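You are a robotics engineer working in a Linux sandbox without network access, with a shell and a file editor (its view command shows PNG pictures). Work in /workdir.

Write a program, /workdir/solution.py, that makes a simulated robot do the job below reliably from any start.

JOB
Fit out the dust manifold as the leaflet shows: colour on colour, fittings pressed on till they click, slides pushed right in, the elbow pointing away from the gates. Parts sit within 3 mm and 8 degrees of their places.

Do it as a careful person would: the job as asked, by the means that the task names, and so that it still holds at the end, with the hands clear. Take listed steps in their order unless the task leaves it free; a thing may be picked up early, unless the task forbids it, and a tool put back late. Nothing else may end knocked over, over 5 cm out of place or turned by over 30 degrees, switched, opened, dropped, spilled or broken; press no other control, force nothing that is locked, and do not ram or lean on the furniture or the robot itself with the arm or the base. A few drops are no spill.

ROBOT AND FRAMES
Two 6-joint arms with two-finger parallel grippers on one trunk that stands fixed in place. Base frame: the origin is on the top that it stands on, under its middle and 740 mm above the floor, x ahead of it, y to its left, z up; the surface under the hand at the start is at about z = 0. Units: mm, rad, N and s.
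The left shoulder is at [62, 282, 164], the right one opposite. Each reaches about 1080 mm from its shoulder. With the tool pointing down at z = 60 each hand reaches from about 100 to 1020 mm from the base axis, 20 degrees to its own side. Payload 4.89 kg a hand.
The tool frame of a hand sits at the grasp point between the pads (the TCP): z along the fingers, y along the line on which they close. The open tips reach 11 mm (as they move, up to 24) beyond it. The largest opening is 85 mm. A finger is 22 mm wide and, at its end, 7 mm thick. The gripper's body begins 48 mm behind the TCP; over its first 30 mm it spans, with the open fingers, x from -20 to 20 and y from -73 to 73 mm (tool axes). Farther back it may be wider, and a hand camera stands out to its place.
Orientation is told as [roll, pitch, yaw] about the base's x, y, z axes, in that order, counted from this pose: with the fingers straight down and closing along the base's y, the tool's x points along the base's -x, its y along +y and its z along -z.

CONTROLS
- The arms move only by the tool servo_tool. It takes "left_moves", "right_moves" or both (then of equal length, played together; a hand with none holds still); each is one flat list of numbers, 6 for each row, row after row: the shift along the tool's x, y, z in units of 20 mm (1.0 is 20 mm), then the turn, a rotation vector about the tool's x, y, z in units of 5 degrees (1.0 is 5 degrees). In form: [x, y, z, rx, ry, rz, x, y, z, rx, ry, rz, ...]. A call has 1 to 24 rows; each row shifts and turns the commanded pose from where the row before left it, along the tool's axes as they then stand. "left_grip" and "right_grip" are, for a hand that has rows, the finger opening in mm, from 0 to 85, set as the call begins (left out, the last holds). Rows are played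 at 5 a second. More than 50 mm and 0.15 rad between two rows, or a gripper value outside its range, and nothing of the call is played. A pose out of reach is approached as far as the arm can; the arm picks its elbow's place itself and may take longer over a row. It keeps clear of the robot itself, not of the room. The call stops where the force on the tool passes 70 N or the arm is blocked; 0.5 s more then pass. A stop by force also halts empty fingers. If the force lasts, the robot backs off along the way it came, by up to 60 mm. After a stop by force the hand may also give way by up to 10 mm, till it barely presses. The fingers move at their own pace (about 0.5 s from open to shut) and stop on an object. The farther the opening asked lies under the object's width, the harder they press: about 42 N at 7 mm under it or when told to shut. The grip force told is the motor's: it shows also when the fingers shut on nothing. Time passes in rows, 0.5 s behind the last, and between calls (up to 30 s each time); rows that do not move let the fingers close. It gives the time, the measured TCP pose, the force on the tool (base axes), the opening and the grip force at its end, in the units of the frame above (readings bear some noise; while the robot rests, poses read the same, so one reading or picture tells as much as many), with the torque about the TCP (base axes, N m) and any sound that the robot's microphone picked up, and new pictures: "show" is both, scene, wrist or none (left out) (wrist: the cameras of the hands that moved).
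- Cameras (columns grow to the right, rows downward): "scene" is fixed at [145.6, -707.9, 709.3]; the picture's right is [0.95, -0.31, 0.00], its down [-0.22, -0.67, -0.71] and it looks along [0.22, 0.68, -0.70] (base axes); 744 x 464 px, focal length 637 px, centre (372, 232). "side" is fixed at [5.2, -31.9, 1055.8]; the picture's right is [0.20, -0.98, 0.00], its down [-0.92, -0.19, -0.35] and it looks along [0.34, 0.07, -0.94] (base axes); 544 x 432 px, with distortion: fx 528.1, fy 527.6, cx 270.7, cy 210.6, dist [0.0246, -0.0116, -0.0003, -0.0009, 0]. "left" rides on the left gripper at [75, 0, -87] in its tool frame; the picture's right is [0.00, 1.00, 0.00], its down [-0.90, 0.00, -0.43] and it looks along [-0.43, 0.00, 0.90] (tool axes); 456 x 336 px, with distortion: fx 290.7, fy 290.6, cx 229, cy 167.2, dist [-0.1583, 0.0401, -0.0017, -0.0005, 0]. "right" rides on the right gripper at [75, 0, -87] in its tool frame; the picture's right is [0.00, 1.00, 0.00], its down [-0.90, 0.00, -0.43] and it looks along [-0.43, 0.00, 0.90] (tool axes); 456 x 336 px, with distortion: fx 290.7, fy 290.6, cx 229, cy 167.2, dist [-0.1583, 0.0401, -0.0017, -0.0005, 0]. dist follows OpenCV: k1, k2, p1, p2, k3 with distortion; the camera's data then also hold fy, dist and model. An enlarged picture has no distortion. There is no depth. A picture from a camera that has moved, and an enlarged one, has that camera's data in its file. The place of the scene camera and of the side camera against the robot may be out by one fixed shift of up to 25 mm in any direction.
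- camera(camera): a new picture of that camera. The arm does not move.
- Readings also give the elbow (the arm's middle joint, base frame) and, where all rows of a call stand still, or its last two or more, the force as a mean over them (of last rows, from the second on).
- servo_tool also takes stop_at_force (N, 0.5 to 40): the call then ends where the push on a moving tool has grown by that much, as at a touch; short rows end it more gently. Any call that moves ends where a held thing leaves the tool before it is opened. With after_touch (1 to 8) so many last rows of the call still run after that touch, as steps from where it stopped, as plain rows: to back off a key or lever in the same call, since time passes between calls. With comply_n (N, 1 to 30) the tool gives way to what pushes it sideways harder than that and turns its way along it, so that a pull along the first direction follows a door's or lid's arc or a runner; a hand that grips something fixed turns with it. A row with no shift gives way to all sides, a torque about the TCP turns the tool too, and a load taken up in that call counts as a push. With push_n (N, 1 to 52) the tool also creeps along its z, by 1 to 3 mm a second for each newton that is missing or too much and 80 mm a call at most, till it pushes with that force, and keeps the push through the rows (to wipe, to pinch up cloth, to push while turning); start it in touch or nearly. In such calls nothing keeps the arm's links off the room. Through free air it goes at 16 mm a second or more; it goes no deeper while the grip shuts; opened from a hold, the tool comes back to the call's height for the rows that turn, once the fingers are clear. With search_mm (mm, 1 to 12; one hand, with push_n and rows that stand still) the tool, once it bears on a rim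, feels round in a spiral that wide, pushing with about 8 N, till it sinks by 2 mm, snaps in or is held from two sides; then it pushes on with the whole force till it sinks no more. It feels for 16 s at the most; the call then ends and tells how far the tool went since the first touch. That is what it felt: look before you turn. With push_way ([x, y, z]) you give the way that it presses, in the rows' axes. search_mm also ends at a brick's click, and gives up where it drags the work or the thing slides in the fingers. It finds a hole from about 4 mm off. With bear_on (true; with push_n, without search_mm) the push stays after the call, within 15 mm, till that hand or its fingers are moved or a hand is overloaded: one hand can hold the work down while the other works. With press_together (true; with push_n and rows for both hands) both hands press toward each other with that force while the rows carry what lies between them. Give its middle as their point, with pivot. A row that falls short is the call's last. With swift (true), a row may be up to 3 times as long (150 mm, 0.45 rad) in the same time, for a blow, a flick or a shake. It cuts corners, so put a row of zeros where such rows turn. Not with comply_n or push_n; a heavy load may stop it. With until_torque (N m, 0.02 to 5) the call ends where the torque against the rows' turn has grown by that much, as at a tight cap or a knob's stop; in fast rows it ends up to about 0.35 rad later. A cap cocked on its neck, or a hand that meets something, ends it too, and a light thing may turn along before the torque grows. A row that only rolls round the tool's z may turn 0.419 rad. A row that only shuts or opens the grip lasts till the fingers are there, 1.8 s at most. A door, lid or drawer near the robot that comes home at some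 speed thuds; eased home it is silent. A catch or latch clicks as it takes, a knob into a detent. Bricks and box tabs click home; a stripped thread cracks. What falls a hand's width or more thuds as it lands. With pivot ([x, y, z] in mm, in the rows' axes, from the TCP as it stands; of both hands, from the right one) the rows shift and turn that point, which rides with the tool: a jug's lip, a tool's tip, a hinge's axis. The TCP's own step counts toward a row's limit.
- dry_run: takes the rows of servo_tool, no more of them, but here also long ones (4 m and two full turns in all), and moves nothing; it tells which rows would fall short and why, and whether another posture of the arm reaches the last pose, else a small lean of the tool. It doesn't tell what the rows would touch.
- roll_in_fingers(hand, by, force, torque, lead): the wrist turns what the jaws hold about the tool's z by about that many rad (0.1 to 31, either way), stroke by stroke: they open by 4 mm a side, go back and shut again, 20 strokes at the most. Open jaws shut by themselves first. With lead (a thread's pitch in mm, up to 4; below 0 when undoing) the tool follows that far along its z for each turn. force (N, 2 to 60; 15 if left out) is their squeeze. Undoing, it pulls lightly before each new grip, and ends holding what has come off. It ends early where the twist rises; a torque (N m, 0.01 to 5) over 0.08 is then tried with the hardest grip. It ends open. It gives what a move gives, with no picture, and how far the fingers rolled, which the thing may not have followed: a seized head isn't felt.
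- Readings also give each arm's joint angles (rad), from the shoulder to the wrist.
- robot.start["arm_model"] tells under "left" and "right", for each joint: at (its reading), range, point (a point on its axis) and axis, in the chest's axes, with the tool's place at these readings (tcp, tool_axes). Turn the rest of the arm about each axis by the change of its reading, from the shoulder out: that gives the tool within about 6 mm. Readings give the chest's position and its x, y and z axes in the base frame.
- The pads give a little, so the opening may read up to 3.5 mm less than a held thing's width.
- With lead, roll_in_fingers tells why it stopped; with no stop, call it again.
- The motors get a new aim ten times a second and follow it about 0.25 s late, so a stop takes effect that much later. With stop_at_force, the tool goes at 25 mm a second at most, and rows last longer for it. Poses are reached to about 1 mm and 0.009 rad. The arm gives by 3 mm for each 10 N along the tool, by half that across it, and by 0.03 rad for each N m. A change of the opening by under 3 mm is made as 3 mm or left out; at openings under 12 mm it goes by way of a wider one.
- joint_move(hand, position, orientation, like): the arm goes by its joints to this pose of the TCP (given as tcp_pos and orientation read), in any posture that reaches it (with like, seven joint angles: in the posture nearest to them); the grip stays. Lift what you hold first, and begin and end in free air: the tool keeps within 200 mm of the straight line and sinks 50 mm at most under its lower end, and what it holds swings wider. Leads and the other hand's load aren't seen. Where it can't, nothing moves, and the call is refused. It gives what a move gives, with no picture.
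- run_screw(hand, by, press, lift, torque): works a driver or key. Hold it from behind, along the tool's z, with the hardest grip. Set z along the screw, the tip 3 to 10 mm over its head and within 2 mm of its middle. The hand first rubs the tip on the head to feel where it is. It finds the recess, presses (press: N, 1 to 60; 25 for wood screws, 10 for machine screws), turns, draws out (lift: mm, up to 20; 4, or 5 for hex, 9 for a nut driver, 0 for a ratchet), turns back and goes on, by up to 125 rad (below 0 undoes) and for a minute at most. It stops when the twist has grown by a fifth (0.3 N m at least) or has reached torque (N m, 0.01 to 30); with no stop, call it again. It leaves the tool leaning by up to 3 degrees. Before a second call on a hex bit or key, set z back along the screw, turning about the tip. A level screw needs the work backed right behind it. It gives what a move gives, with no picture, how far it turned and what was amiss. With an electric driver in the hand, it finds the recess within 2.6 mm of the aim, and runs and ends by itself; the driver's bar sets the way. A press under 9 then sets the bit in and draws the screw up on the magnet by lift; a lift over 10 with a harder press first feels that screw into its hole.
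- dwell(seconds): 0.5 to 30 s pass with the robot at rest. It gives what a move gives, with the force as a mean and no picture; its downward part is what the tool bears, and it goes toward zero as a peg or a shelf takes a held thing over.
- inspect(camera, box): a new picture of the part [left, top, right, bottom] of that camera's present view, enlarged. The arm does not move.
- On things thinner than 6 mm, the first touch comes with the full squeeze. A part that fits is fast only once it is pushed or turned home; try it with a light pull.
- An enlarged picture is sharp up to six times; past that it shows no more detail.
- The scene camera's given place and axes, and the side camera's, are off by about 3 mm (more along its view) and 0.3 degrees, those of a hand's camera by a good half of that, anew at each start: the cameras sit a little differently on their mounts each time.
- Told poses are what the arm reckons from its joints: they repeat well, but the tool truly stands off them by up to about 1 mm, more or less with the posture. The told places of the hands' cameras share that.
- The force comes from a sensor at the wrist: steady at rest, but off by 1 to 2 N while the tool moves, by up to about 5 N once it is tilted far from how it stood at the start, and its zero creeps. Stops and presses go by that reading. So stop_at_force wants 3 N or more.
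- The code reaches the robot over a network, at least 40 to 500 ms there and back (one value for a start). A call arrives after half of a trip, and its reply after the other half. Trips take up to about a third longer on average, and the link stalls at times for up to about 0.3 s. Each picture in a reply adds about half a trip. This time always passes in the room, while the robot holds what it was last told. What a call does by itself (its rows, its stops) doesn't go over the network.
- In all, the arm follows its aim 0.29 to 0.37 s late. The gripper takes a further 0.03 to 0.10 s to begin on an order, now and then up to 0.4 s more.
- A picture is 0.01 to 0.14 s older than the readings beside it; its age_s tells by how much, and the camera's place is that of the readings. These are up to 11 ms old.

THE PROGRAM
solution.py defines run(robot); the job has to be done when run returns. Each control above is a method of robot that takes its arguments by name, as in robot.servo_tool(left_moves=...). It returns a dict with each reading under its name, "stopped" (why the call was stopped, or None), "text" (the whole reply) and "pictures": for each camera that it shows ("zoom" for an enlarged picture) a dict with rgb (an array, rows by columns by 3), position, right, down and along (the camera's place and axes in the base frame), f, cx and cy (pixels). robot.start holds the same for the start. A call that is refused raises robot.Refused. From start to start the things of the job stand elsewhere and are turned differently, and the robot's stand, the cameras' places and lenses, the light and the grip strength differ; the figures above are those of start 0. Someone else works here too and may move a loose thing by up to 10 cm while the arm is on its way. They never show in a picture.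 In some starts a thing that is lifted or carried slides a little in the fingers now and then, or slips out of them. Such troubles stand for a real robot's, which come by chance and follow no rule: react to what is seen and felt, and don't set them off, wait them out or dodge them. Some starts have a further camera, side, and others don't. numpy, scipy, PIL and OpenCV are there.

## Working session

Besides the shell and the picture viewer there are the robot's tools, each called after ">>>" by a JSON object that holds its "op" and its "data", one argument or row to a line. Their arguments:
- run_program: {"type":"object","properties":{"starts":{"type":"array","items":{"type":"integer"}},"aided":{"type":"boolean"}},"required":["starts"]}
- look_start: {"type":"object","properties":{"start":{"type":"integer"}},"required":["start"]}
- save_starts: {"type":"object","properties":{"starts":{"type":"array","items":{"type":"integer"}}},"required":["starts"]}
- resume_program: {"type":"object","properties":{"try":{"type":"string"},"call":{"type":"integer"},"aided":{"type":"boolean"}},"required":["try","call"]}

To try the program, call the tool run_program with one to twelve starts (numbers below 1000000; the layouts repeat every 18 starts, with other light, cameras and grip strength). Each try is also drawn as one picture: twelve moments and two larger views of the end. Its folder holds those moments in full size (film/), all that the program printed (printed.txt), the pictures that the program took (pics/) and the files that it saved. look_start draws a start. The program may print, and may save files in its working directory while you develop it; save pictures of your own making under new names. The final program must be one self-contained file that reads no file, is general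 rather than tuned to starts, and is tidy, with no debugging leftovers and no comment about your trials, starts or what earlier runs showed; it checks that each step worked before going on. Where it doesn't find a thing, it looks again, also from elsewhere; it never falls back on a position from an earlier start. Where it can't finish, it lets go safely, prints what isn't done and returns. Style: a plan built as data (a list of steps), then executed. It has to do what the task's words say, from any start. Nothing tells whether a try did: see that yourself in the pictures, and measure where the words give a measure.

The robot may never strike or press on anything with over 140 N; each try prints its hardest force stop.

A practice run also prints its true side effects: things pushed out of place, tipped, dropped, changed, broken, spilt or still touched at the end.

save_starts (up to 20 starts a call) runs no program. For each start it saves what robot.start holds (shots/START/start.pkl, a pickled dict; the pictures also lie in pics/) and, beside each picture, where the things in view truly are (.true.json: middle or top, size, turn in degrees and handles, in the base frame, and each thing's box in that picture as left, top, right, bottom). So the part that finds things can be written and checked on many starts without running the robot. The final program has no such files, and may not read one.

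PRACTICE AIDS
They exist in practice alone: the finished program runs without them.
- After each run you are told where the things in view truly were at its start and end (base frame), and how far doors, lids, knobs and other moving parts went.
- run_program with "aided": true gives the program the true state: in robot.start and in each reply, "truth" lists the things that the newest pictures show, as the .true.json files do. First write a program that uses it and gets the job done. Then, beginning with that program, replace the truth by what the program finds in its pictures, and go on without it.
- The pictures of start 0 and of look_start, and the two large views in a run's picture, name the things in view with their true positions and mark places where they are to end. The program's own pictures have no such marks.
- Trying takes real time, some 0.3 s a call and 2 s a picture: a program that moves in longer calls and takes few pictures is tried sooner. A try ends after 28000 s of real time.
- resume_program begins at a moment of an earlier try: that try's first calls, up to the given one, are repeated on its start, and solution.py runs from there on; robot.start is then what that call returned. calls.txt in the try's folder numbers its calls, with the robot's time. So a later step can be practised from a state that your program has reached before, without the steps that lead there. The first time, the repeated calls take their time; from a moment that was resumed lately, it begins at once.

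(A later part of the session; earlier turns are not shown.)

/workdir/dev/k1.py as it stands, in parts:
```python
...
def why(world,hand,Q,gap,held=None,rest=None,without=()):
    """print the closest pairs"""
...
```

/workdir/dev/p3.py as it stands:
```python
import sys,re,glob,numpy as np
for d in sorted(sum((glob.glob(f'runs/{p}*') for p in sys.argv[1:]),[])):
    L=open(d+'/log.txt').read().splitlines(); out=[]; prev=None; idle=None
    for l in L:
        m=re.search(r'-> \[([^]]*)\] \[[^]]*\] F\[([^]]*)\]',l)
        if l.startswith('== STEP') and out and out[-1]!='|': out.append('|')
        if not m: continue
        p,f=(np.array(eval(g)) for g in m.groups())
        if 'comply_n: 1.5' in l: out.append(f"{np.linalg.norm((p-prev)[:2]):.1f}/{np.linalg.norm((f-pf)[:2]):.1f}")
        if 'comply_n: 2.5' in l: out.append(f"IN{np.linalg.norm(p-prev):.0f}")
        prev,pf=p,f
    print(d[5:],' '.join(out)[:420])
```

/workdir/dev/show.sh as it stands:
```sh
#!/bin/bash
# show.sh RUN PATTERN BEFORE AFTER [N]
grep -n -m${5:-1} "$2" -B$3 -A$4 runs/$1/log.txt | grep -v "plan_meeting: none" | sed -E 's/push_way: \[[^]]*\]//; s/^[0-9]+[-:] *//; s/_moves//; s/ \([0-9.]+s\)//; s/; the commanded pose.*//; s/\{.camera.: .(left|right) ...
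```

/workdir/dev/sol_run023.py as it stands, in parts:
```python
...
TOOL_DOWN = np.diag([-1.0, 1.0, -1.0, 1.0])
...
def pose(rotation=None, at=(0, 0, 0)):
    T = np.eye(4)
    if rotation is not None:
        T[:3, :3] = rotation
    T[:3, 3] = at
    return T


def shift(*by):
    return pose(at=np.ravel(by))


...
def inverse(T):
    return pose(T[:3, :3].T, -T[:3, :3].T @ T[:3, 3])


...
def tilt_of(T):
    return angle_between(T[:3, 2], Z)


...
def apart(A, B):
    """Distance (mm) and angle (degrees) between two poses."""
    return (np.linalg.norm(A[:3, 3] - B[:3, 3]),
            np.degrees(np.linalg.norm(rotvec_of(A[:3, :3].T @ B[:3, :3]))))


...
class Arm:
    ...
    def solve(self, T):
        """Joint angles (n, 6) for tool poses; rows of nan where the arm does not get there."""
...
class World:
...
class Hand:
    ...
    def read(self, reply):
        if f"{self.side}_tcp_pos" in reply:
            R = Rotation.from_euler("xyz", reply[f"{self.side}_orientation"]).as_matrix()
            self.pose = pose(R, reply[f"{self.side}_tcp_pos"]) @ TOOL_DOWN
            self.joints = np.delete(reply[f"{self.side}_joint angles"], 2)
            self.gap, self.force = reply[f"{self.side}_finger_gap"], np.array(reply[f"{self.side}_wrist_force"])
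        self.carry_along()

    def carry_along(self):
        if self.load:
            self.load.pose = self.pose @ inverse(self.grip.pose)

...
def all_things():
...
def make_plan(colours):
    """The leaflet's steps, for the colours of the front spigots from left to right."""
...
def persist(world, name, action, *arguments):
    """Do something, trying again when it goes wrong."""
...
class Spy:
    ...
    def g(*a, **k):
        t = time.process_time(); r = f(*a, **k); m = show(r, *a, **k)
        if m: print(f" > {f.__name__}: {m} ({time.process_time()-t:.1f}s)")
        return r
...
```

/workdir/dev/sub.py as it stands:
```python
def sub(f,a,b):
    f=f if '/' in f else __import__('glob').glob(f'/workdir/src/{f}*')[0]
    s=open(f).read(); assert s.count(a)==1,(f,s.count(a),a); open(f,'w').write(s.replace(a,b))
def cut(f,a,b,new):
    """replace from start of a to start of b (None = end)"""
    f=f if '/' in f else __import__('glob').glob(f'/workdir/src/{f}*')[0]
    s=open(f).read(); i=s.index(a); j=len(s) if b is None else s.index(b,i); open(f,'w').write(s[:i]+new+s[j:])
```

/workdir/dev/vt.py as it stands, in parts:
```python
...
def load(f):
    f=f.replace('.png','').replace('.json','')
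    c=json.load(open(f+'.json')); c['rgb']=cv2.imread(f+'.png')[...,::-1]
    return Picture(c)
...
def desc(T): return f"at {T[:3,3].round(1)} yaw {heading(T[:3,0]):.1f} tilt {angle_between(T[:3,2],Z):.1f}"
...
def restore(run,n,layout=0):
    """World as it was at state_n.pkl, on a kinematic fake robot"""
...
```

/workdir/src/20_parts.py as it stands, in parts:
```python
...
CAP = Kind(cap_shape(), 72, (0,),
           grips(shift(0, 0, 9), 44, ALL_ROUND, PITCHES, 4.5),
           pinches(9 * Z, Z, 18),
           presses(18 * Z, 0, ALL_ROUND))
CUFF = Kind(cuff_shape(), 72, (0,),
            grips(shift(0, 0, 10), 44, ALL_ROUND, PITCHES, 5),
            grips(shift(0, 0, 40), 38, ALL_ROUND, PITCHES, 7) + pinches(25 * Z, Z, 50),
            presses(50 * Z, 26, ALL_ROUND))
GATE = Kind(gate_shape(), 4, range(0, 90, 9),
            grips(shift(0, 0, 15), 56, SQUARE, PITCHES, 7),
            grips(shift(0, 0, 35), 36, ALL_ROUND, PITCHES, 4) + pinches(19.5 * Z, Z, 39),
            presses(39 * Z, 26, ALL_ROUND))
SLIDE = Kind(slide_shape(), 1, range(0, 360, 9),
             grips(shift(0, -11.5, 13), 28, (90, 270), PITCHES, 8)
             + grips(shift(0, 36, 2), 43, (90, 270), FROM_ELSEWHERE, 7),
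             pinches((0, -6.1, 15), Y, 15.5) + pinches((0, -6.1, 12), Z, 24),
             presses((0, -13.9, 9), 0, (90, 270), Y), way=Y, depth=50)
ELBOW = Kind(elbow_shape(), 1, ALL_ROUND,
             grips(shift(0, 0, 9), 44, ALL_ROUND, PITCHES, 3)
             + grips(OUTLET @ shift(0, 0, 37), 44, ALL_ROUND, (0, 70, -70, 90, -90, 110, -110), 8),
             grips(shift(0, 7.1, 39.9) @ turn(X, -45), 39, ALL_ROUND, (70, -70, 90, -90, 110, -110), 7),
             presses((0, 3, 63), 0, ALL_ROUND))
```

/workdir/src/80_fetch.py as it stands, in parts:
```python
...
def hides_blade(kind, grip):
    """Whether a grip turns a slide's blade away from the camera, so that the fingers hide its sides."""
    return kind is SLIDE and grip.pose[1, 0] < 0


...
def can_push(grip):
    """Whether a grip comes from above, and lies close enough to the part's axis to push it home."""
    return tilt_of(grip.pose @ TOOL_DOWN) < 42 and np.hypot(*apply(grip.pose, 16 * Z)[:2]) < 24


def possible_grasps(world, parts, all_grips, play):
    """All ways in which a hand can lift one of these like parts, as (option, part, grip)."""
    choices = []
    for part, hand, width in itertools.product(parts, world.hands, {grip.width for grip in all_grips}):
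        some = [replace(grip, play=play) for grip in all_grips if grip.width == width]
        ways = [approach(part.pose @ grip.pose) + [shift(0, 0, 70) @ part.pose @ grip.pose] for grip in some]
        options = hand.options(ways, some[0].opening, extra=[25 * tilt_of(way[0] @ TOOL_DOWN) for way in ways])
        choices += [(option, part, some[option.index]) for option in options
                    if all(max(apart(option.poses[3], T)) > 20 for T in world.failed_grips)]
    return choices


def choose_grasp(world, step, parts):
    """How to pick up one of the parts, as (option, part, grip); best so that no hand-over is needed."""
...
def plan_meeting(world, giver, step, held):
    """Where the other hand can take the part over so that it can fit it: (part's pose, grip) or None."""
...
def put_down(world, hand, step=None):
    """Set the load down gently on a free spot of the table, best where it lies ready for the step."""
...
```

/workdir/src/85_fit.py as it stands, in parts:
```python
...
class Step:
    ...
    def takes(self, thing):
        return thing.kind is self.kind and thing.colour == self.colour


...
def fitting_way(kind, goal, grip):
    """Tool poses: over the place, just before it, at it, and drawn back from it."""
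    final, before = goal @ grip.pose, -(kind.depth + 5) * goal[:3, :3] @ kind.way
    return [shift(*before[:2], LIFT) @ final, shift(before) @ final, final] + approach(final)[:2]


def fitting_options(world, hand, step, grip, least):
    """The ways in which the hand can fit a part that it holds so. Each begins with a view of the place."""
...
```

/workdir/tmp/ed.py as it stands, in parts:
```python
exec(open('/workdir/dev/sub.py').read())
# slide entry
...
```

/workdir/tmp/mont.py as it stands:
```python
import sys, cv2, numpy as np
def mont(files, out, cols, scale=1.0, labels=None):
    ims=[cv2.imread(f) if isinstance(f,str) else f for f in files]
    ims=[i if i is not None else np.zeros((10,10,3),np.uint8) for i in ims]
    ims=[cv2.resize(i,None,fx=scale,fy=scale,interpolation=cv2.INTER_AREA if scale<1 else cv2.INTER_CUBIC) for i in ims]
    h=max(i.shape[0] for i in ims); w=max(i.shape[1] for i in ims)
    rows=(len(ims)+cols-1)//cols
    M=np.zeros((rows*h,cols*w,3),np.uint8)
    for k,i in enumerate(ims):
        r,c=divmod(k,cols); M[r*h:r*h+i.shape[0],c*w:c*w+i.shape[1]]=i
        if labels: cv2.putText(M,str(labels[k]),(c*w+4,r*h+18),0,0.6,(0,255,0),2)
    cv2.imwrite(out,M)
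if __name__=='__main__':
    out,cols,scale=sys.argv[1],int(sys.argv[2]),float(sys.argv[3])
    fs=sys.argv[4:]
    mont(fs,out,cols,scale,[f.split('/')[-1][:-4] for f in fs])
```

```bash
cd /workdir && export OMP_NUM_THREADS=1 OPENBLAS_NUM_THREADS=1; python3 - <<'E'
exec(open('/workdir/dev/sub.py').read())
sub('80','''if all(max(apart(option.poses[3], T)) > 20 for T in world.failed_grips)]''','''if not any(np.less(apart(option.poses[3], T), (10, 20)).all() for T in world.failed_grips)]''')
E
ls runs/023_start47/state* runs/023_start61/state* | tr '\n' ' '; head -12 dev/vt.py; cat > dev/k6.py <<'E'
import sys,time; sys.path.insert(0,'dev')
from vt import *
np.set_printoptions(suppress=True,precision=1,linewidth=200)
for k,n in ((CAP,'cap'),(CUFF,'cuff'),(GATE,'gate'),(SLIDE,'slide'),(ELBOW,'elbow')): print(n,len(k.grips),len(k.spare_grips),{g.width for g in k.spare_grips})
w,plan=restore('023_start47',338); step=plan[9]; part=w.things['red cuff']; print(step.name,desc(part.pose))
t=time.time(); o,p,g=choose_grasp(w,step,[part]); print(o.hand.side,g.width,g.play,desc(o.poses[3]),o.cost,time.time()-t, plan_meeting(w,o.hand,step,g))
print([(c[0].hand.side,c[2].width,round(tilt_of(c[0].poses[3]@TOOL_DOWN)),round(c[0].cost)) for c in possible_grasps(w,[part],CUFF.spare_grips,13)])
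w,plan=restore('023_start61',268); step=plan[8]; part=w.things['slide 3']; print(step.name,desc(part.pose))
for i in range(3):
    t=time.time(); o,p,g=choose_grasp(w,step,[part]); print(o.hand.side,g.width,g.play,desc(g.pose),o.cost,time.time()-t, bool(plan_meeting(w,o.hand,step,g)))
    if g.width==28: break
    w.failed_grips.append(o.poses[3])
h=o.hand; h.joints=h.arm.solve(o.poses[4])[0]; h.pose=o.poses[4]; h.load,h.grip=part,g; h.gap=g.width; h.carry_along()
def begin(option,gap=None):
    T=option.poses[2]@inverse(g.pose); print('spot',desc(T),time.time()-t); h.load=None; part.pose=shift(0,0,-22)@T
    o,p,g2=choose_grasp(w,step,[part]); print(o.hand.side,desc(g2.pose),len(fitting_options(w,o.hand,step,g2,3))); sys.exit()
h.begin=begin; t=time.time(); put_down(w,h,step)
E
python3 dev/k6.py
```

```text
runs/023_start47/state_114.pkl runs/023_start47/state_130.pkl runs/023_start47/state_146.pkl runs/023_start47/state_168.pkl runs/023_start47/state_182.pkl runs/023_start47/state_226.pkl runs/023_start47/state_253.pkl runs/023_start47/state_289.pkl runs/023_start47/state_316.pkl runs/023_start47/state_327.pkl runs/023_start47/state_338.pkl runs/023_start47/state_339.pkl runs/023_start47/state_340.pkl runs/023_start47/state_341.pkl runs/023_start47/state_342.pkl runs/023_start47/state_343.pkl runs/023_start47/state_344.pkl runs/023_start47/state_38.pkl runs/023_start47/state_60.pkl runs/023_start47/state_81.pkl runs/023_start61/state_113.pkl runs/023_start61/state_138.pkl runs/023_start61/state_162.pkl runs/023_start61/state_186.pkl runs/023_start61/state_213.pkl runs/023_start61/state_222.pkl runs/023_start61/state_230.pkl runs/023_start61/state_260.pkl runs/023_start61/state_268.pkl runs/023_start61/state_274.pkl runs/023_start61/state_280.pkl runs/023_start61/state_286.pkl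 runs/023_start61/state_292.pkl runs/023_start61/state_298.pkl runs/023_start61/state_304.pkl runs/023_start61/state_310.pkl runs/023_start61/state_33.pkl runs/023_start61/state_55.pkl runs/023_start61/state_78.pkl import json,glob,sys,os,pickle,time
exec(''.join(open(f).read() for f in sorted(glob.glob('/workdir/src/*.py'))))
def load(f):
    f=f.replace('.png','').replace('.json','')
    c=json.load(open(f+'.json')); c['rgb']=cv2.imread(f+'.png')[...,::-1]
    return Picture(c)
def dataset():
    out={}
    for f in sorted(glob.glob('/workdir/runs/00[89]_*/data.pkl')):
        out[int(f.split('start')[1].split('/')[0])]=pickle.load(open(f,'rb'))
    return dict(sorted(out.items()))
def pic(e):
cap 336 48 {18}
cuff 336 312 {50, 38}
gate 56 168 {36, 39}
slide 38 52 {24, 15.5}
elbow 344 28 {39}
red cuff at [585.5 261.8  21.8] yaw -69.0 tilt 96.2
left 50 13 at [563.  248.1  33.4] yaw 121.8 tilt 173.8 1296.3703058923986 1.618384838104248 (array([[  0.8,  -0.6,  -0.1, 340. ],
       [  0.4,   0.6,  -0.7,   0. ],
       [  0.5,   0.5,   0.7, 260. ],
       [  0. ,   0. ,   0. ,   1. ]]), Grip(pose=array([[-1. , -0.3,  0. ,  0. ],
       [-0.3,  1. ,  0. ,  0. ],
       [ 0. ,  0. , -1. , 27.5],
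       [ 0. ,  0. ,  0. ,  1. ]]), width=44, pitch=np.float64(0.0), play=13))
[('left', 50, 6, 1296), ('left', 50, 17, 1527), ('left', 50, 17, 1736), ('left', 50, 31, 1893), ('left', 50, 31, 2047), ('left', 50, 6, 2205), ('left', 50, 46, 2481), ('left', 50, 46, 2730), ('left', 50, 61, 3318), ('right', 50, 6, 1910), ('right', 50, 17, 2201), ('right', 50, 17, 2279), ('right', 50, 6, 2512), ('right', 50, 31, 2676), ('right', 50, 31, 2777)]
blue gate's slide at [ 284.2 -193.5   13.3] yaw -131.9 tilt 16.1
right 43 13 at [ 0.  50.7  7.3] yaw -90.0 tilt 110.0 2718.2260144188613 0.32503318786621094 True
right 28 13 at [ 0.  -6.6 31.1] yaw -90.0 tilt 165.0 1871.0341778769994 0.2747774124145508 False
spot at [ 280. -180.   22.] yaw -120.0 tilt 0.0 1.0246047973632812
left at [ -0.  -16.4  31.1] yaw -90.0 tilt 165.0 2
```

```bash
cd /workdir && ls -t dev/*.py | head -12; f=$(grep -l "state_" dev/e*.py | tail -1); echo $f; head -30 $f; sed -n '378,386p' runs/023_start47/calls.txt | cut -c1-150; grep -n "t39[0-9]\.\|t40[0-9]\." runs/023_start61/log.txt | head -5 | cut -c1-120;  grep -n "39[0-9]\.[0-9]" runs/023_start61/calls.txt | cut -c1-100 | head
```

```text
dev/k6.py
dev/p3.py
dev/sol_run023.py
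dev/k12.py
dev/k1.py
dev/p2.py
dev/h4.py
dev/h3.py
dev/h2.py
dev/e12.py
dev/e11.py
dev/sol_run019.py

436:   #256 t390.5 {right_moves: 8, push_n: 3.89, push_way: [0.97, -0.01, 0.25]} -> [196.5, 74.8, 111.8] [-0.013, 0.251,
437:   #257 t391.5 {right_moves: 2, push_n: 1.0, push_way: [0.97, -0.01, 0.25]} -> [196.5, 74.9, 111.7] [-0.011, 0.253, 
438:   #258 t392.6 {right_moves: 1, right_grip: 41.1} -> [196.3, 74.8, 113.0] [-0.011, 0.253, 2.159] F[0.2, -0.2, 1.3] g
439:   #259 t394.0 {right_moves: 4} -> [187.1, 87.7, 175.6] [-0.011, 0.253, 2.159] F[0.2, -1.0, 0.8] gap 41.6 
453:   #261 t395.8 {right_moves: 1, right_grip: 56.0} -> [187.3, 87.7, 175.3] [-0.011, 0.253, 2.159] F[0.2, -0.6, 0.7] g
256:256 390.5 s servo_tool
257:257 391.5 s servo_tool
258:258 392.6 s servo_tool
259:259 394.0 s servo_tool
260:260 394.1 s inspect
261:261 395.8 s servo_tool
```

```bash
cd /workdir && head -24 dev/e12.py; cat dev/build.sh; grep -n "^33[5-9] " runs/023_start47/calls.txt
```

```text
import pickle
def run(robot):
    def P(r): return pose(Rotation.from_euler('xyz', r['right_orientation']).as_matrix(), r['right_tcp_pos']) @ TOOL_DOWN
    C = P(robot.dwell(seconds=0.5)); S = C.copy(); A = turn(Z, -118.5)[:3, :3]; way = A[:, 1]; out = []
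    def go(Ts, **k):
        nonlocal C
        rows = []
        for G in Ts:
            s = inverse(C) @ G; C = G; rows += list(np.r_[s[:3, 3] / 20, np.degrees(rotvec_of(s)) / 5])
        r = robot.servo_tool(right_moves=[float(v) for v in rows], **k)
        C = P(r)
        return r
    pw = (way @ S[:3, :3]).tolist()
    for mode in 'ABCD':
      for x, z in [(x, 0) for x in np.arange(-2, 2.1, .5)] + [(0, -1.8), (0, -1.2), (0, 1.5), (0, 2.2), (.8, -.8), (-.8, 1.2)]:
        T = shift(A @ (x, 0, z)) @ S
        r0 = go([T]); idle = np.array(r0['right_wrist_force']); T = C.copy()
        if mode == 'A': r = go([shift(way * d) @ T for d in np.arange(1.2, 12.1, 1.2)], stop_at_force=6, comply_n=1.5)
        if mode == 'B': r = go([T] * 12, push_n=float(5 - idle @ way), push_way=pw, comply_n=1.5)
        if mode == 'C': r = go([T] * 12, push_n=float(5.5 - idle @ way), push_way=pw)
        if mode == 'D': r = go([shift(way * d) @ T for d in np.arange(1.2, 12.1, 1.2)], stop_at_force=6)
        d = (A.T @ (P(r) - S)[:3, 3])[1]
        out.append((mode, x, z, A.T @ (P(r0) - S)[:3, 3], A.T @ (P(r) - S)[:3, 3], A.T @ r['right_wrist_force'], r['stopped'], r['right_orientation'], r['t'] - r0['t'], r['text']))
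#!/bin/bash
# build.sh            -> final program
# build.sh dev/x.py   -> src pieces + experiment appended (may override run)
cd /workdir; cat src/*.py "$@" > solution.py; python3 -c "import ast;ast.parse(open('solution.py').read())" && wc -l solution.py
335:335 519.3 s servo_tool
336:336 519.4 s camera
337:337 520.0 s inspect
338:338 523.9 s dwell
339:339 526.8 s dwell
```

>>> {"op": "save_starts", "data": {
  "starts": [47,61]
}}

```text
shots/47: start.pkl, pics/000_scene.true.json, pics/000_right.true.json, pics/000_left.true.json, pics/000_side.true.json
shots/61: start.pkl, pics/000_scene.true.json, pics/000_right.true.json, pics/000_left.true.json, pics/000_side.true.json
```

```bash
cd /workdir && cat > dev/resume.py <<'E'

# dev: continue from a logged state. RESUME = {robot time: (run, state number, start)} is appended by dev/res.sh
def _run(robot):
    now = robot.dwell(seconds=0.5)
    name, n, start = RESUME
    robot.start = pickle.load(open(f'/workdir/shots/{start}/start.pkl', 'rb'))
    st = pickle.load(open(f'/workdir/runs/{name}/state_{n}.pkl', 'rb'))
    world = World(robot, all_things()); world.spigot_colours = st['colours']
    for h, f in zip(world.hands, st['forward']): h.read(now); h.camera_forward = f
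    for k, t in world.things.items():
        t.pose, h, t.seat, t.front_known = st[k]; t.host = h and world.things[h]
        if t.pose is None: t.tumbled = True
    plan = make_plan(world.spigot_colours)
    for s in plan:
        s.part = next((t for t in world.things.values() if t.host is world.things[s.host] and s.takes(t) and apart(t.seat, s.seat)[0] < 10), None)
    try:
        for step in [s for s in plan if not s.part][:STEPS]: persist(world, step.name, carry_out, step)
    except Stuck as e: print('STUCK', e)
    persist(world, 'rest', stand_down)
E
cat > dev/res.sh <<'E'
#!/bin/bash
# res.sh RUN N [STEPS]: build a program that goes on from state N of a logged run (needs shots/START/start.pkl)
cd /workdir; echo "RESUME=('$1',$2,${1##*start}); STEPS=${3:-1}" > tmp/res_args.py; dev/build.sh dev/log.py dev/resume.py tmp/res_args.py
E
chmod +x dev/res.sh; dev/res.sh 023_start47 338
```

```text
2041 solution.py
```

>>> {"op": "resume_program", "data": {
  "try": "023_start47",
  "call": 338
}}

```text
start 47: the program ran to its end; ended at 590 s after 39 calls; force stops 0; side effects: none; picture: runs/025_start47/film.png
truly, at the start (base frame, mm): manifold base middle [402.0, 14.0, 37.0], turned -74.0 degrees; gate slide middle [287.0, -215.0, 29.0], turned -90.0 degrees; gate slide middle [375.0, -215.0, 29.0], turned -90.0 degrees; gate slide middle [463.0, -215.0, 29.0], turned -90.0 degrees; red blast gate middle [341.0, 296.0, 29.0], turned -179.0 degrees; red hose cuff middle [504.0, 414.0, 29.0], turned -150.0 degrees; yellow blast gate middle [516.0, 303.0, 25.0], turned -93.0 degrees; yellow hose cuff middle [234.0, 341.0, 30.0], turned 41.0 degrees; blue blast gate middle [254.0, 238.0, 27.0], turned -175.0 degrees; blue hose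 cuff middle [429.0, 377.0, 34.0], turned -147.0 degrees; outlet elbow middle [459.0, -367.0, 24.0], turned 11.0 degrees; blanking cap middle [287.0, -305.0, 18.0], turned -90.0 degrees; blanking cap middle [375.0, -305.0, 18.0], turned -90.0 degrees; gate board middle [375.0, 320.0, 5.0], turned -90.0 degrees; leaflet middle [648.0, 17.0, 133.0], turned -92.0 degrees; slide board middle [375.0, -260.0, 9.0], turned -90.0 degrees
truly, at the end (base frame, mm): manifold base middle [402.0, 14.0, 37.0], turned -74.0 degrees; gate slide middle [382.0, -85.0, 90.0], turned -74.0 degrees; gate slide middle [333.0, 88.0, 90.0], turned -75.0 degrees; gate slide middle [358.0, 2.0, 90.0], turned -74.0 degrees; red blast gate middle [343.0, 91.0, 82.0], turned -74.0 degrees; red hose cuff middle [343.0, 91.0, 114.0], turned -56.0 degrees; yellow blast gate middle [368.0, 4.0, 82.0], turned -74.0 degrees; yellow hose cuff middle [234.0, 341.0, 30.0], turned 41.0 degrees; blue blast gate middle [392.0, -82.0, 82.0], turned -74.0 degrees; blue hose cuff middle [429.0, 377.0, 34.0], turned -147.0 degrees; outlet elbow middle [458.0, 30.0, 96.0], turned -74.0 degrees; blanking cap middle [473.0, -59.0, 71.0], turned -51.0 degrees; blanking cap middle [424.0, 114.0, 71.0], turned -67.0 degrees; gate board middle [375.0, 320.0, 5.0], turned -90.0 degrees
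```

```bash
cd /workdir && dev/res.sh 023_start61 260
```

```text
2041 solution.py
```

>>> {"op": "resume_program", "data": {
  "try": "023_start61",
  "call": 260
}}

```text
start 61: the program ran to its end; ended at 649 s after 129 calls; force stops 0; side effects: none; picture: runs/026_start61/film.png
truly, at the start (base frame, mm): manifold base middle [243.0, 8.0, 37.0], turned -146.0 degrees; gate slide middle [187.0, -215.0, 29.0], turned -90.0 degrees; gate slide middle [298.0, -203.0, 29.0], turned -132.0 degrees; gate slide middle [396.0, -205.0, 23.0], turned 97.0 degrees; red blast gate middle [278.0, 280.0, 29.0], turned -86.0 degrees; red hose cuff middle [415.0, 374.0, 30.0], turned -80.0 degrees; yellow blast gate middle [366.0, 286.0, 29.0], turned -86.0 degrees; yellow hose cuff middle [42.0, 290.0, 25.0], turned 29.0 degrees; blue blast gate middle [188.0, 233.0, 29.0], turned -91.0 degrees; blue hose cuff middle [328.0, 381.0, 34.0], turned 138.0 degrees; outlet elbow middle [390.0, -296.0, 29.0], turned -102.0 degrees; blanking cap middle [193.0, -275.0, 18.0], turned -79.0 degrees; blanking cap middle [275.0, -305.0, 18.0], turned -90.0 degrees; leaflet middle [549.0, 76.0, 133.0], turned -90.0 degrees; slide board middle [275.0, -260.0, 9.0], turned -90.0 degrees; gate board middle [276.0, 325.0, 5.0], turned -86.0 degrees
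truly, at the end (base frame, mm): manifold base middle [243.0, 7.0, 37.0], turned -146.0 degrees; gate slide middle [291.0, 96.0, 90.0], turned -146.0 degrees; gate slide middle [143.0, -5.0, 90.0], turned -145.0 degrees; gate slide middle [217.0, 45.0, 90.0], turned -146.0 degrees; red blast gate middle [297.0, 88.0, 82.0], turned -145.0 degrees; red hose cuff middle [415.0, 374.0, 30.0], turned -80.0 degrees; yellow blast gate middle [223.0, 37.0, 82.0], turned -146.0 degrees; yellow hose cuff middle [42.0, 290.0, 25.0], turned 29.0 degrees; blue blast gate middle [149.0, -14.0, 82.0], turned -146.0 degrees; blue hose cuff middle [328.0, 381.0, 34.0], turned 138.0 degrees; outlet elbow middle [276.0, -41.0, 96.0], turned -145.0 degrees; blanking cap middle [345.0, 19.0, 71.0], turned -47.0 degrees; blanking cap middle [196.0, -83.0, 71.0], turned -61.0 degrees; gate board middle [276.0, 325.0, 5.0], turned -86.0 degrees
blue gate's slide: the fingers met something beside the slide 3
blue gate's slide: the part has to be gripped anew
blue gate's slide: the part has to be gripped anew
blue gate's slide: the slide 3 does not enter its slot
```

```bash
cd /workdir && python3 dev/p3.py 026; W=170 dev/show.sh 026_start61 "met something" 0 200 | grep -v "^#[0-9]* t[0-9.]* {\(left\|right\): [0-9]*} \|pic[0-9]\|plan_meeting\|comply_n: 1.5" | sed -E 's/\] \[[-0-9., ]*\] F/] F/' | head -90
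```

```text
026_start61 4.7/3.7 2.4/4.7 2.3/5.4 3.0/2.3 0.4/0.5 0.7/4.6 3.6/4.9 3.4/5.1 3.2/8.2 3.4/3.8 4.1/5.1 3.6/4.7 3.2/5.7 4.2/4.9 3.5/3.7 | 12.3/1.0 IN40
blue gate's slide: the fingers met something beside the slide 3
#7 t407.5 {seconds: 1.5} -> [340.0, -235.0, 43.4] F[0.8, -3.2, -0.1] gap 55.6 
#8 t410.6 {right: 5, stop_at_force: 15} -> [382.2, -264.4, 73.1] F[0.5, -3.4, -2.0] gap 55.6 
== STEP blue gate's slide
> choose_grasp: slide 3 right pitch 15 w 28 cost 1512 [ 0. -6.6 31.1] yaw -90.0 tilt 165.0
#9 t411.9 {right: 1, right_grip: 41.0} -> [382.2, -264.4, 73.1] F[0.5, -3.4, -2.1] gap 40.8 
> recognise: slide 3 0.63 [ 283.1 -193. 14. ] yaw -131.6 tilt 16.0
> refit: slide 3 0.68 [ 283.1 -193. 14.1] yaw -131.6 tilt 16.0 moved [-1.3 0.5 0.8] 0.5deg
> choose_grasp: slide 3 right pitch 15 w 28 cost 953 [ 0. -6.6 31.1] yaw -90.0 tilt 165.0
#12 t416.5 {right: 2, right_grip: 41.0} -> [285.3, -176.6, 82.3] F[0.6, -0.7, 1.3] gap 40.8 
#13 t418.7 {right: 5, stop_at_force: 7} -> [277.9, -180.2, 42.0] F[0.8, -0.9, 1.5] gap 40.8 
#14 t419.8 {right: 1, right_grip: 0.0} -> [278.0, -180.1, 42.3] F[0.6, -1.0, 2.1] gap 28.1 
> refit: slide 3 0.47 [ 292.3 -198.5 86.1] yaw -131.6 tilt 30.9 moved [ 8.6 -6. 1.7] 17.9deg
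#19 t428.4 {right: 18, stop_at_force: 4} -> [273.9, -177.4, 56.8] F[0.8, -1.8, -0.1] gap 28.1 ["stopped in row 12 (right hand): touch
#20 t429.6 {right: 1, right_grip: 41.1} -> [273.9, -177.4, 56.7] F[0.6, -2.1, -0.2] gap 41.6 
blue gate's slide: the part has to be gripped anew
#22 t433.1 {seconds: 1.5} -> [304.3, -194.8, 111.9] F[0.1, -2.1, -1.3] gap 41.6 
#23 t436.2 {right: 5, stop_at_force: 15} -> [332.7, -211.3, 162.0] F[0.4, -1.9, -1.2] gap 41.6 
== STEP blue gate's slide
> recognise: slide 3 0.69 [ 271. -158.1 4.9] yaw -126.5 tilt 16.7
> recognise: cap 2 0.16 [ 292.2 -179.9 17.8] yaw 4.0 tilt 21.0
> recognise: elbow 0.18 [ 284.4 -166.6 -11. ] yaw -123.6 tilt 1.5
> choose_grasp: slide 3 right pitch 15 w 28 cost 1337 [ 0. -6.6 31.1] yaw -90.0 tilt 165.0
> recognise: slide 3 0.63 [ 271.7 -157.5 5.6] yaw -126.4 tilt 16.7
> refit: slide 3 0.70 [ 271.7 -157.6 5.5] yaw -126.4 tilt 16.7 moved [0.7 0.5 0.6] 0.1deg
> choose_grasp: slide 3 right pitch 15 w 28 cost 982 [ 0. -6.6 31.1] yaw -90.0 tilt 165.0
#29 t448.5 {right: 2, right_grip: 41.0} -> [272.7, -140.0, 73.0] F[0.9, -1.1, 1.2] gap 41.6 
#30 t450.8 {right: 4, stop_at_force: 7} -> [266.5, -144.0, 34.0] F[0.7, -1.2, 1.3] gap 41.6 
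#31 t451.9 {right: 1, right_grip: 0.0} -> [266.4, -144.2, 33.9] F[0.6, -1.1, 2.2] gap 28.1 
> refit: slide 3 0.54 [ 272.4 -155.5 75.5] yaw -126.5 tilt 16.7 moved [ 0.1 1.3 -0.1] 0.2deg
#36 t460.4 {right: 18, stop_at_force: 4} -> [334.3, -178.0, 48.2] F[0.4, -0.9, 0.2] gap 28.1 ["stopped in row 14 (right hand): touch
#37 t461.4 {right: 1, right_grip: 41.1} -> [334.3, -178.0, 48.1] F[0.3, -1.0, 0.2] gap 41.6 
blue gate's slide: the part has to be gripped anew
#39 t465.0 {seconds: 1.5} -> [348.7, -185.9, 111.0] F[-0.1, -1.3, -0.7] gap 41.6 
#40 t468.0 {right: 6, stop_at_force: 15} -> [361.6, -193.9, 169.1] F[0.3, -0.7, -0.6] gap 41.6 
== STEP blue gate's slide
> recognise: slide 3 0.80 [ 340.5 -183.5 10.1] yaw -118.2 tilt 11.9
> recognise: cap 2 0.19 [ 371.3 -198.6 3.6] yaw 3.2 tilt 11.2
> recognise: elbow 0.29 [ 367.1 -198.3 1.6] yaw 65.8 tilt 3.7
> choose_grasp: slide 3 right pitch 15 w 28 cost 1151 [ 0. -6.6 31.1] yaw -90.0 tilt 165.0
> recognise: slide 3 0.67 [ 339.8 -182.4 12.5] yaw -118.6 tilt 13.8
> refit: slide 3 0.71 [ 339.8 -182.4 12.4] yaw -118.6 tilt 13.8 moved [-0.7 1. 2.3] 3.2deg
> choose_grasp: slide 3 left pitch 15 w 28 cost 3489 [ -0. -16.4 31.1] yaw -90.0 tilt 165.0
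> recognise: slide 3 0.80 [ 340.1 -182.5 13.2] yaw -118.7 tilt 13.8
> refit: slide 3 0.89 [ 340.1 -182.4 13.2] yaw -118.8 tilt 13.8 moved [ 0.3 -0. 0.7] 0.2deg
> choose_grasp: slide 3 left pitch 15 w 28 cost 1279 [ -0. -16.4 31.1] yaw -90.0 tilt 165.0
#50 t489.5 {left: 2, left_grip: 41.0} -> [315.7, -153.4, 78.1] F[0.7, 1.0, -1.3] gap 41.6 
#51 t491.8 {left: 5, stop_at_force: 7} -> [325.2, -167.6, 41.6] F[1.1, 0.8, -0.7] gap 41.6 
#52 t492.8 {left: 1, left_grip: 0.0} -> [325.2, -167.5, 41.5] F[1.5, 1.2, -0.5] gap 28.1 
> refit: slide 3 0.60 [ 339.9 -181.1 83.2] yaw -118.7 tilt 13.6 moved [-0.4 1. 0.4] 0.3deg
> refit: blue gate 0.82 [149.8 -13.2 63. ] yaw -145.5 tilt 0.0 moved [2.4 1.9 1.1] 0.1deg
> refit: slide 3 0.68 [ 72.1 -52.1 166.5] yaw -145.5 tilt 2.2 moved [-0.2 0.2 -0.7] 2.1deg
> refit: slide 3 0.73 [102.6 57.8 87.9] yaw -145.3 tilt 1.2 moved [ 0.2 -0.2 -0.5] 0.9deg
blue gate's slide: the slide 3 does not enter its slot
#92 t572.5 {seconds: 1.5} -> [381.3, -646.7, 258.3] F[0.5, -0.7, 0.5] gap 41.6 
#93 t575.6 {left: 6, stop_at_force: 15} -> [95.1, 70.9, 171.8] F[0.4, 0.9, -1.0] gap 28.1 
#96 t584.6 {left: 18, stop_at_force: 4} -> [207.1, 170.7, 37.5] F[0.6, 0.3, 0.3] gap 28.1 ["stopped in row 17 (left hand): touch
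#97 t585.7 {left: 1, left_grip: 41.1} -> [207.1, 170.7, 37.5] F[0.6, 0.1, 0.5] gap 41.6 
== STEP blue gate's slide
> recognise: slide 3 0.81 [222.2 179.2 0.2] yaw -60.2 tilt 0.0
> recognise: cap 2 -0.13 [231.4 176.9 10.1] yaw 3.6 tilt 15.7
> recognise: elbow 0.24 [270. 199.7 49.1] yaw 121.4 tilt 99.3
> choose_grasp: slide 3 right pitch 15 w 28 cost 3050 [ -0. -16.4 31.1] yaw 90.0 tilt 165.0
> recognise: slide 3 0.88 [222.5 176.2 0.4] yaw -60.0 tilt 0.3
> refit: slide 3 0.74 [222.4 176.5 3.8] yaw -60.2 tilt 6.0 moved [ 0.3 -2.7 3.6] 6.0deg
> choose_grasp: slide 3 right pitch 15 w 28 cost 737 [ -0. -16.4 31.1] yaw 90.0 tilt 165.0
#106 t611.6 {right: 2, right_grip: 41.0} -> [199.6, 164.5, 69.3] F[-0.2, -0.9, 0.3] gap 41.6 
#107 t613.8 {right: 4, stop_at_force: 7} -> [208.0, 168.6, 32.0] F[-0.2, -0.8, 0.4] gap 41.6 
#108 t615.4 {right: 1, right_grip: 0.0} -> [207.5, 168.1, 32.3] F[0.1, -0.2, 0.2] gap 28.1 
> refit: slide 3 0.85 [223.7 174.6 69.8] yaw -58.4 tilt 0.6 moved [ 0.7 -0.2 -0.4] 1.6deg
```

```bash
cd /workdir && export OMP_NUM_THREADS=1 OPENBLAS_NUM_THREADS=1; cat > dev/k7.py <<'E'
import sys; sys.path.insert(0,'dev')
from k1 import *
w,plan=restore(sys.argv[1],int(sys.argv[2]),int(sys.argv[1].split('start')[1])%18); step=plan[int(sys.argv[3])]; seat=w.things[step.host].pose@step.seat; print(step.name,desc(seat), w.left.arm.low, w.left.arm.high)
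for hand in w.hands:
    for grip in SLIDE.grips:
        if not can_push(grip) or hides_blade(SLIDE,grip): continue
        way=fitting_way(SLIDE,seat,grip); Q=hand.arm.solve(way)
        print(hand.side,round(grip.pitch),desc(grip.pose),[len(fitting_options(w,hand,step,grip,l)) for l in (3,0,-3,-6,-10)])
        print('     ',['nan' if np.isnan(q).any() else [(n,float(v[0]),v[1],v[2]) for n,v in why(w,hand,q,grip.opening,rest=hand.other.rests[2])[:1]][0] for q in Q])
E
python3 dev/k7.py 023_start61 260 8; ls runs/023_start53/state*|tr '\n' ' '; grep -n "choose_grasp: slide" runs/023_start53/log.txt | cut -c1-120
```

```text
blue gate's slide at [130.7   9.5  78.2] yaw -145.6 tilt 0.0 [-2.9 -1.5  0.4 -1.   0.3 -2.9] [2.9 1.8 2.8 4.7 2.8 2.9]
left 0 at [  0.  -11.5  29.1] yaw 90.0 tilt 180.0 [0, 0, 0, 0, 0]
      ['nan', 'nan', 'nan', 'nan', 'nan']
left 15 at [ -0.  -16.4  31.1] yaw 90.0 tilt 165.0 [0, 0, 0, 0, 0]
      ['nan', 'nan', 'nan', 'nan', 'nan']
left 15 at [ 0.  -6.6 31.1] yaw 90.0 tilt 165.0 [0, 0, 0, 0, 0]
      ['nan', 'nan', 'nan', 'nan', 'nan']
left 30 at [ -0.  -22.1  31.4] yaw 90.0 tilt 150.0 [0, 0, 0, 0, 0]
      ['nan', 'nan', 'nan', 'nan', 'nan']
left 30 at [ 0.  -0.9 31.4] yaw 90.0 tilt 150.0 [0, 0, 0, 0, 0]
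      ['nan', 'nan', 'nan', 'nan', 'nan']
right 0 at [  0.  -11.5  29.1] yaw 90.0 tilt 180.0 [0, 1, 2, 2, 2]
      [('furn', 35.9, 8, 8), ('furn', 2.4, 8, 6), ('things', 2.3, 8, 3), ('furn', 37.8, 8, 3), ('furn', 19.4, 8, 3)]
right 15 at [ -0.  -16.4  31.1] yaw 90.0 tilt 165.0 [0, 1, 1, 1, 1]
      [('furn', 20.6, 6, 44), ('furn', 2.9, 6, 44), ('things', 3.6, 8, 3), ('furn', 30.8, 6, 44), ('furn', 14.6, 8, 3)]
right 15 at [ 0.  -6.6 31.1] yaw 90.0 tilt 165.0 [0, 0, 2, 2, 2]
      [('furn', 42.3, 8, 8), ('furn', -0.3, 8, 6), ('things', 2.8, 8, 3), ('furn', 45.5, 8, 3), ('furn', 26.1, 8, 3)]
right 30 at [ -0.  -22.1  31.4] yaw 90.0 tilt 150.0 [0, 1, 1, 1, 1]
      [('furn', 24.4, 6, 44), ('furn', 6.8, 8, 6), ('furn', 1.8, 8, 6), ('furn', 14.4, 6, 44), ('furn', 8.9, 8, 3)]
right 30 at [ 0.  -0.9 31.4] yaw 90.0 tilt 150.0 [0, 0, 0, 2, 2]
      [('furn', 49.9, 8, 8), ('furn', -3.1, 8, 6), ('things', 2.5, 8, 3), ('things', 41.5, 8, 3), ('things', 21.7, 8, 3)]
runs/023_start53/state_115.pkl runs/023_start53/state_144.pkl runs/023_start53/state_171.pkl runs/023_start53/state_193.pkl runs/023_start53/state_220.pkl runs/023_start53/state_243.pkl runs/023_start53/state_267.pkl runs/023_start53/state_290.pkl runs/023_start53/state_313.pkl runs/023_start53/state_335.pkl runs/023_start53/state_337.pkl runs/023_start53/state_339.pkl runs/023_start53/state_341.pkl runs/023_start53/state_343.pkl runs/023_start53/state_345.pkl runs/023_start53/state_347.pkl runs/023_start53/state_349.pkl runs/023_start53/state_351.pkl runs/023_start53/state_353.pkl runs/023_start53/state_355.pkl runs/023_start53/state_357.pkl runs/023_start53/state_36.pkl runs/023_start53/state_58.pkl runs/023_start53/state_79.pkl 318: > choose_grasp: slide 3 left pitch 15 w 28 cost 2899 [ -0.  -16.4  31.1] yaw 90.0 tilt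 165.0 (0.2s)
326: > choose_grasp: slide 3 left pitch 15 w 28 cost 920 [ -0.  -16.4  31.1] yaw 90.0 tilt 165.0 (0.1s)
367: > choose_grasp: slide 2 left pitch 15 w 28 cost 1480 [ 0.  -6.6 31.1] yaw 90.0 tilt 165.0 (0.3s)
377: > choose_grasp: slide 2 left pitch 15 w 28 cost 745 [ 0.  -6.6 31.1] yaw 90.0 tilt 165.0 (0.2s)
412: > choose_grasp: slide 1 left pitch 15 w 28 cost 1864 [ 0.  -6.6 31.1] yaw -90.0 tilt 165.0 (0.2s)
422: > choose_grasp: slide 1 left pitch 15 w 28 cost 1010 [ 0.  -6.6 31.1] yaw -90.0 tilt 165.0 (0.1s)
```

```bash
cd /workdir && export OMP_NUM_THREADS=1 OPENBLAS_NUM_THREADS=1; python3 dev/k7.py 023_start53 220 8; grep -n "pic.*inspect" runs/026_start61/log.txt | sed -n '12,16p' | cut -c1-60; ls runs/026_start61/pics/*.png | tr '\n' ' '
```

```text
blue gate's slide at [157.7  16.7  78.8] yaw 177.4 tilt 0.0 [-2.9 -1.5  0.4 -1.   0.3 -2.9] [2.9 1.8 2.8 4.7 2.8 2.9]
left 0 at [  0.  -11.5  29.1] yaw 90.0 tilt 180.0 [0, 2, 2, 2, 2]
      [('own5', 63.5, 8, 39), ('things', 44.1, 8, 3), ('things', 2.3, 8, 3), ('things', 54.0, 8, 3), ('things', 32.9, 8, 3)]
left 15 at [ -0.  -16.4  31.1] yaw 90.0 tilt 165.0 [2, 2, 2, 2, 2]
      [('own5', 63.5, 8, 39), ('things', 46.9, 8, 3), ('things', 3.6, 8, 3), ('own5', 63.5, 8, 39), ('things', 41.6, 8, 3)]
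left 15 at [ 0.  -6.6 31.1] yaw 90.0 tilt 165.0 [0, 1, 2, 2, 2]
      [('own5', 62.6, 8, 39), ('things', 44.9, 8, 3), ('things', 2.8, 8, 3), ('things', 48.6, 8, 3), ('things', 27.8, 8, 3)]
left 30 at [ -0.  -22.1  31.4] yaw 90.0 tilt 150.0 [0, 0, 0, 0, 0]
      [('own5', 63.5, 8, 39), 'nan', ('things', 7.7, 8, 3), ('own2', 61.9, 6, 44), ('things', 47.5, 8, 3)]
left 30 at [ 0.  -0.9 31.4] yaw 90.0 tilt 150.0 [0, 2, 2, 2, 2]
      [('own5', 61.0, 8, 39), ('things', 32.2, 8, 21), ('things', 2.5, 8, 3), ('things', 41.5, 8, 3), ('things', 21.7, 8, 3)]
right 0 at [  0.  -11.5  29.1] yaw 90.0 tilt 180.0 [0, 2, 2, 2, 2]
      [('own5', 63.5, 8, 39), ('things', 44.1, 8, 3), ('things', 2.3, 8, 3), ('things', 54.0, 8, 3), ('things', 32.9, 8, 3)]
right 15 at [ -0.  -16.4  31.1] yaw 90.0 tilt 165.0 [2, 2, 2, 2, 2]
      [('own5', 63.2, 8, 39), ('things', 46.9, 8, 3), ('things', 3.6, 8, 3), ('own5', 63.1, 8, 39), ('things', 41.6, 8, 3)]
right 15 at [ 0.  -6.6 31.1] yaw 90.0 tilt 165.0 [0, 2, 2, 2, 2]
      [('own5', 63.5, 8, 39), ('things', 44.9, 8, 3), ('things', 2.8, 8, 3), ('things', 48.6, 8, 3), ('things', 27.8, 8, 3)]
right 30 at [ -0.  -22.1  31.4] yaw 90.0 tilt 150.0 [2, 2, 2, 2, 2]
      [('own5', 62.5, 8, 39), ('things', 50.8, 8, 3), ('things', 7.7, 8, 3), ('own5', 62.4, 8, 39), ('things', 47.5, 8, 3)]
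right 30 at [ 0.  -0.9 31.4] yaw 90.0 tilt 150.0 [0, 2, 2, 2, 2]
      [('own5', 63.5, 8, 39), ('things', 32.2, 8, 21), ('things', 2.5, 8, 3), ('things', 41.5, 8, 3), ('things', 21.7, 8, 3)]
157:   #57 pic14 inspect {'camera': 'left', 'box': [102, 148
161:   #60 pic15 inspect {'camera': 'left', 'box': [103, 149
205:   #101 pic17 inspect {'camera': 'left', 'box': [164, 81
213:   #105 pic18 inspect {'camera': 'right', 'box': [108, 2
221:   #110 pic19 inspect {'camera': 'right', 'box': [78, 33
runs/026_start61/pics/299_zoom.png runs/026_start61/pics/304_zoom.png runs/026_start61/pics/311_zoom.png runs/026_start61/pics/317_zoom.png runs/026_start61/pics/326_right.png runs/026_start61/pics/327_zoom.png runs/026_start61/pics/330_zoom.png runs/026_start61/pics/335_zoom.png runs/026_start61/pics/345_right.png runs/026_start61/pics/346_zoom.png runs/026_start61/pics/348_zoom.png runs/026_start61/pics/352_zoom.png runs/026_start61/pics/358_zoom.png runs/026_start61/pics/360_zoom.png runs/026_start61/pics/361_zoom.png runs/026_start61/pics/364_zoom.png runs/026_start61/pics/407_left.png runs/026_start61/pics/408_zoom.png runs/026_start61/pics/413_zoom.png runs/026_start61/pics/418_zoom.png runs/026_start61/pics/421_zoom.png runs/026_start61/pics/422_zoom.png runs/026_start61/pics/425_zoom.png runs/026_start61/pics/435_zoom.png 
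```

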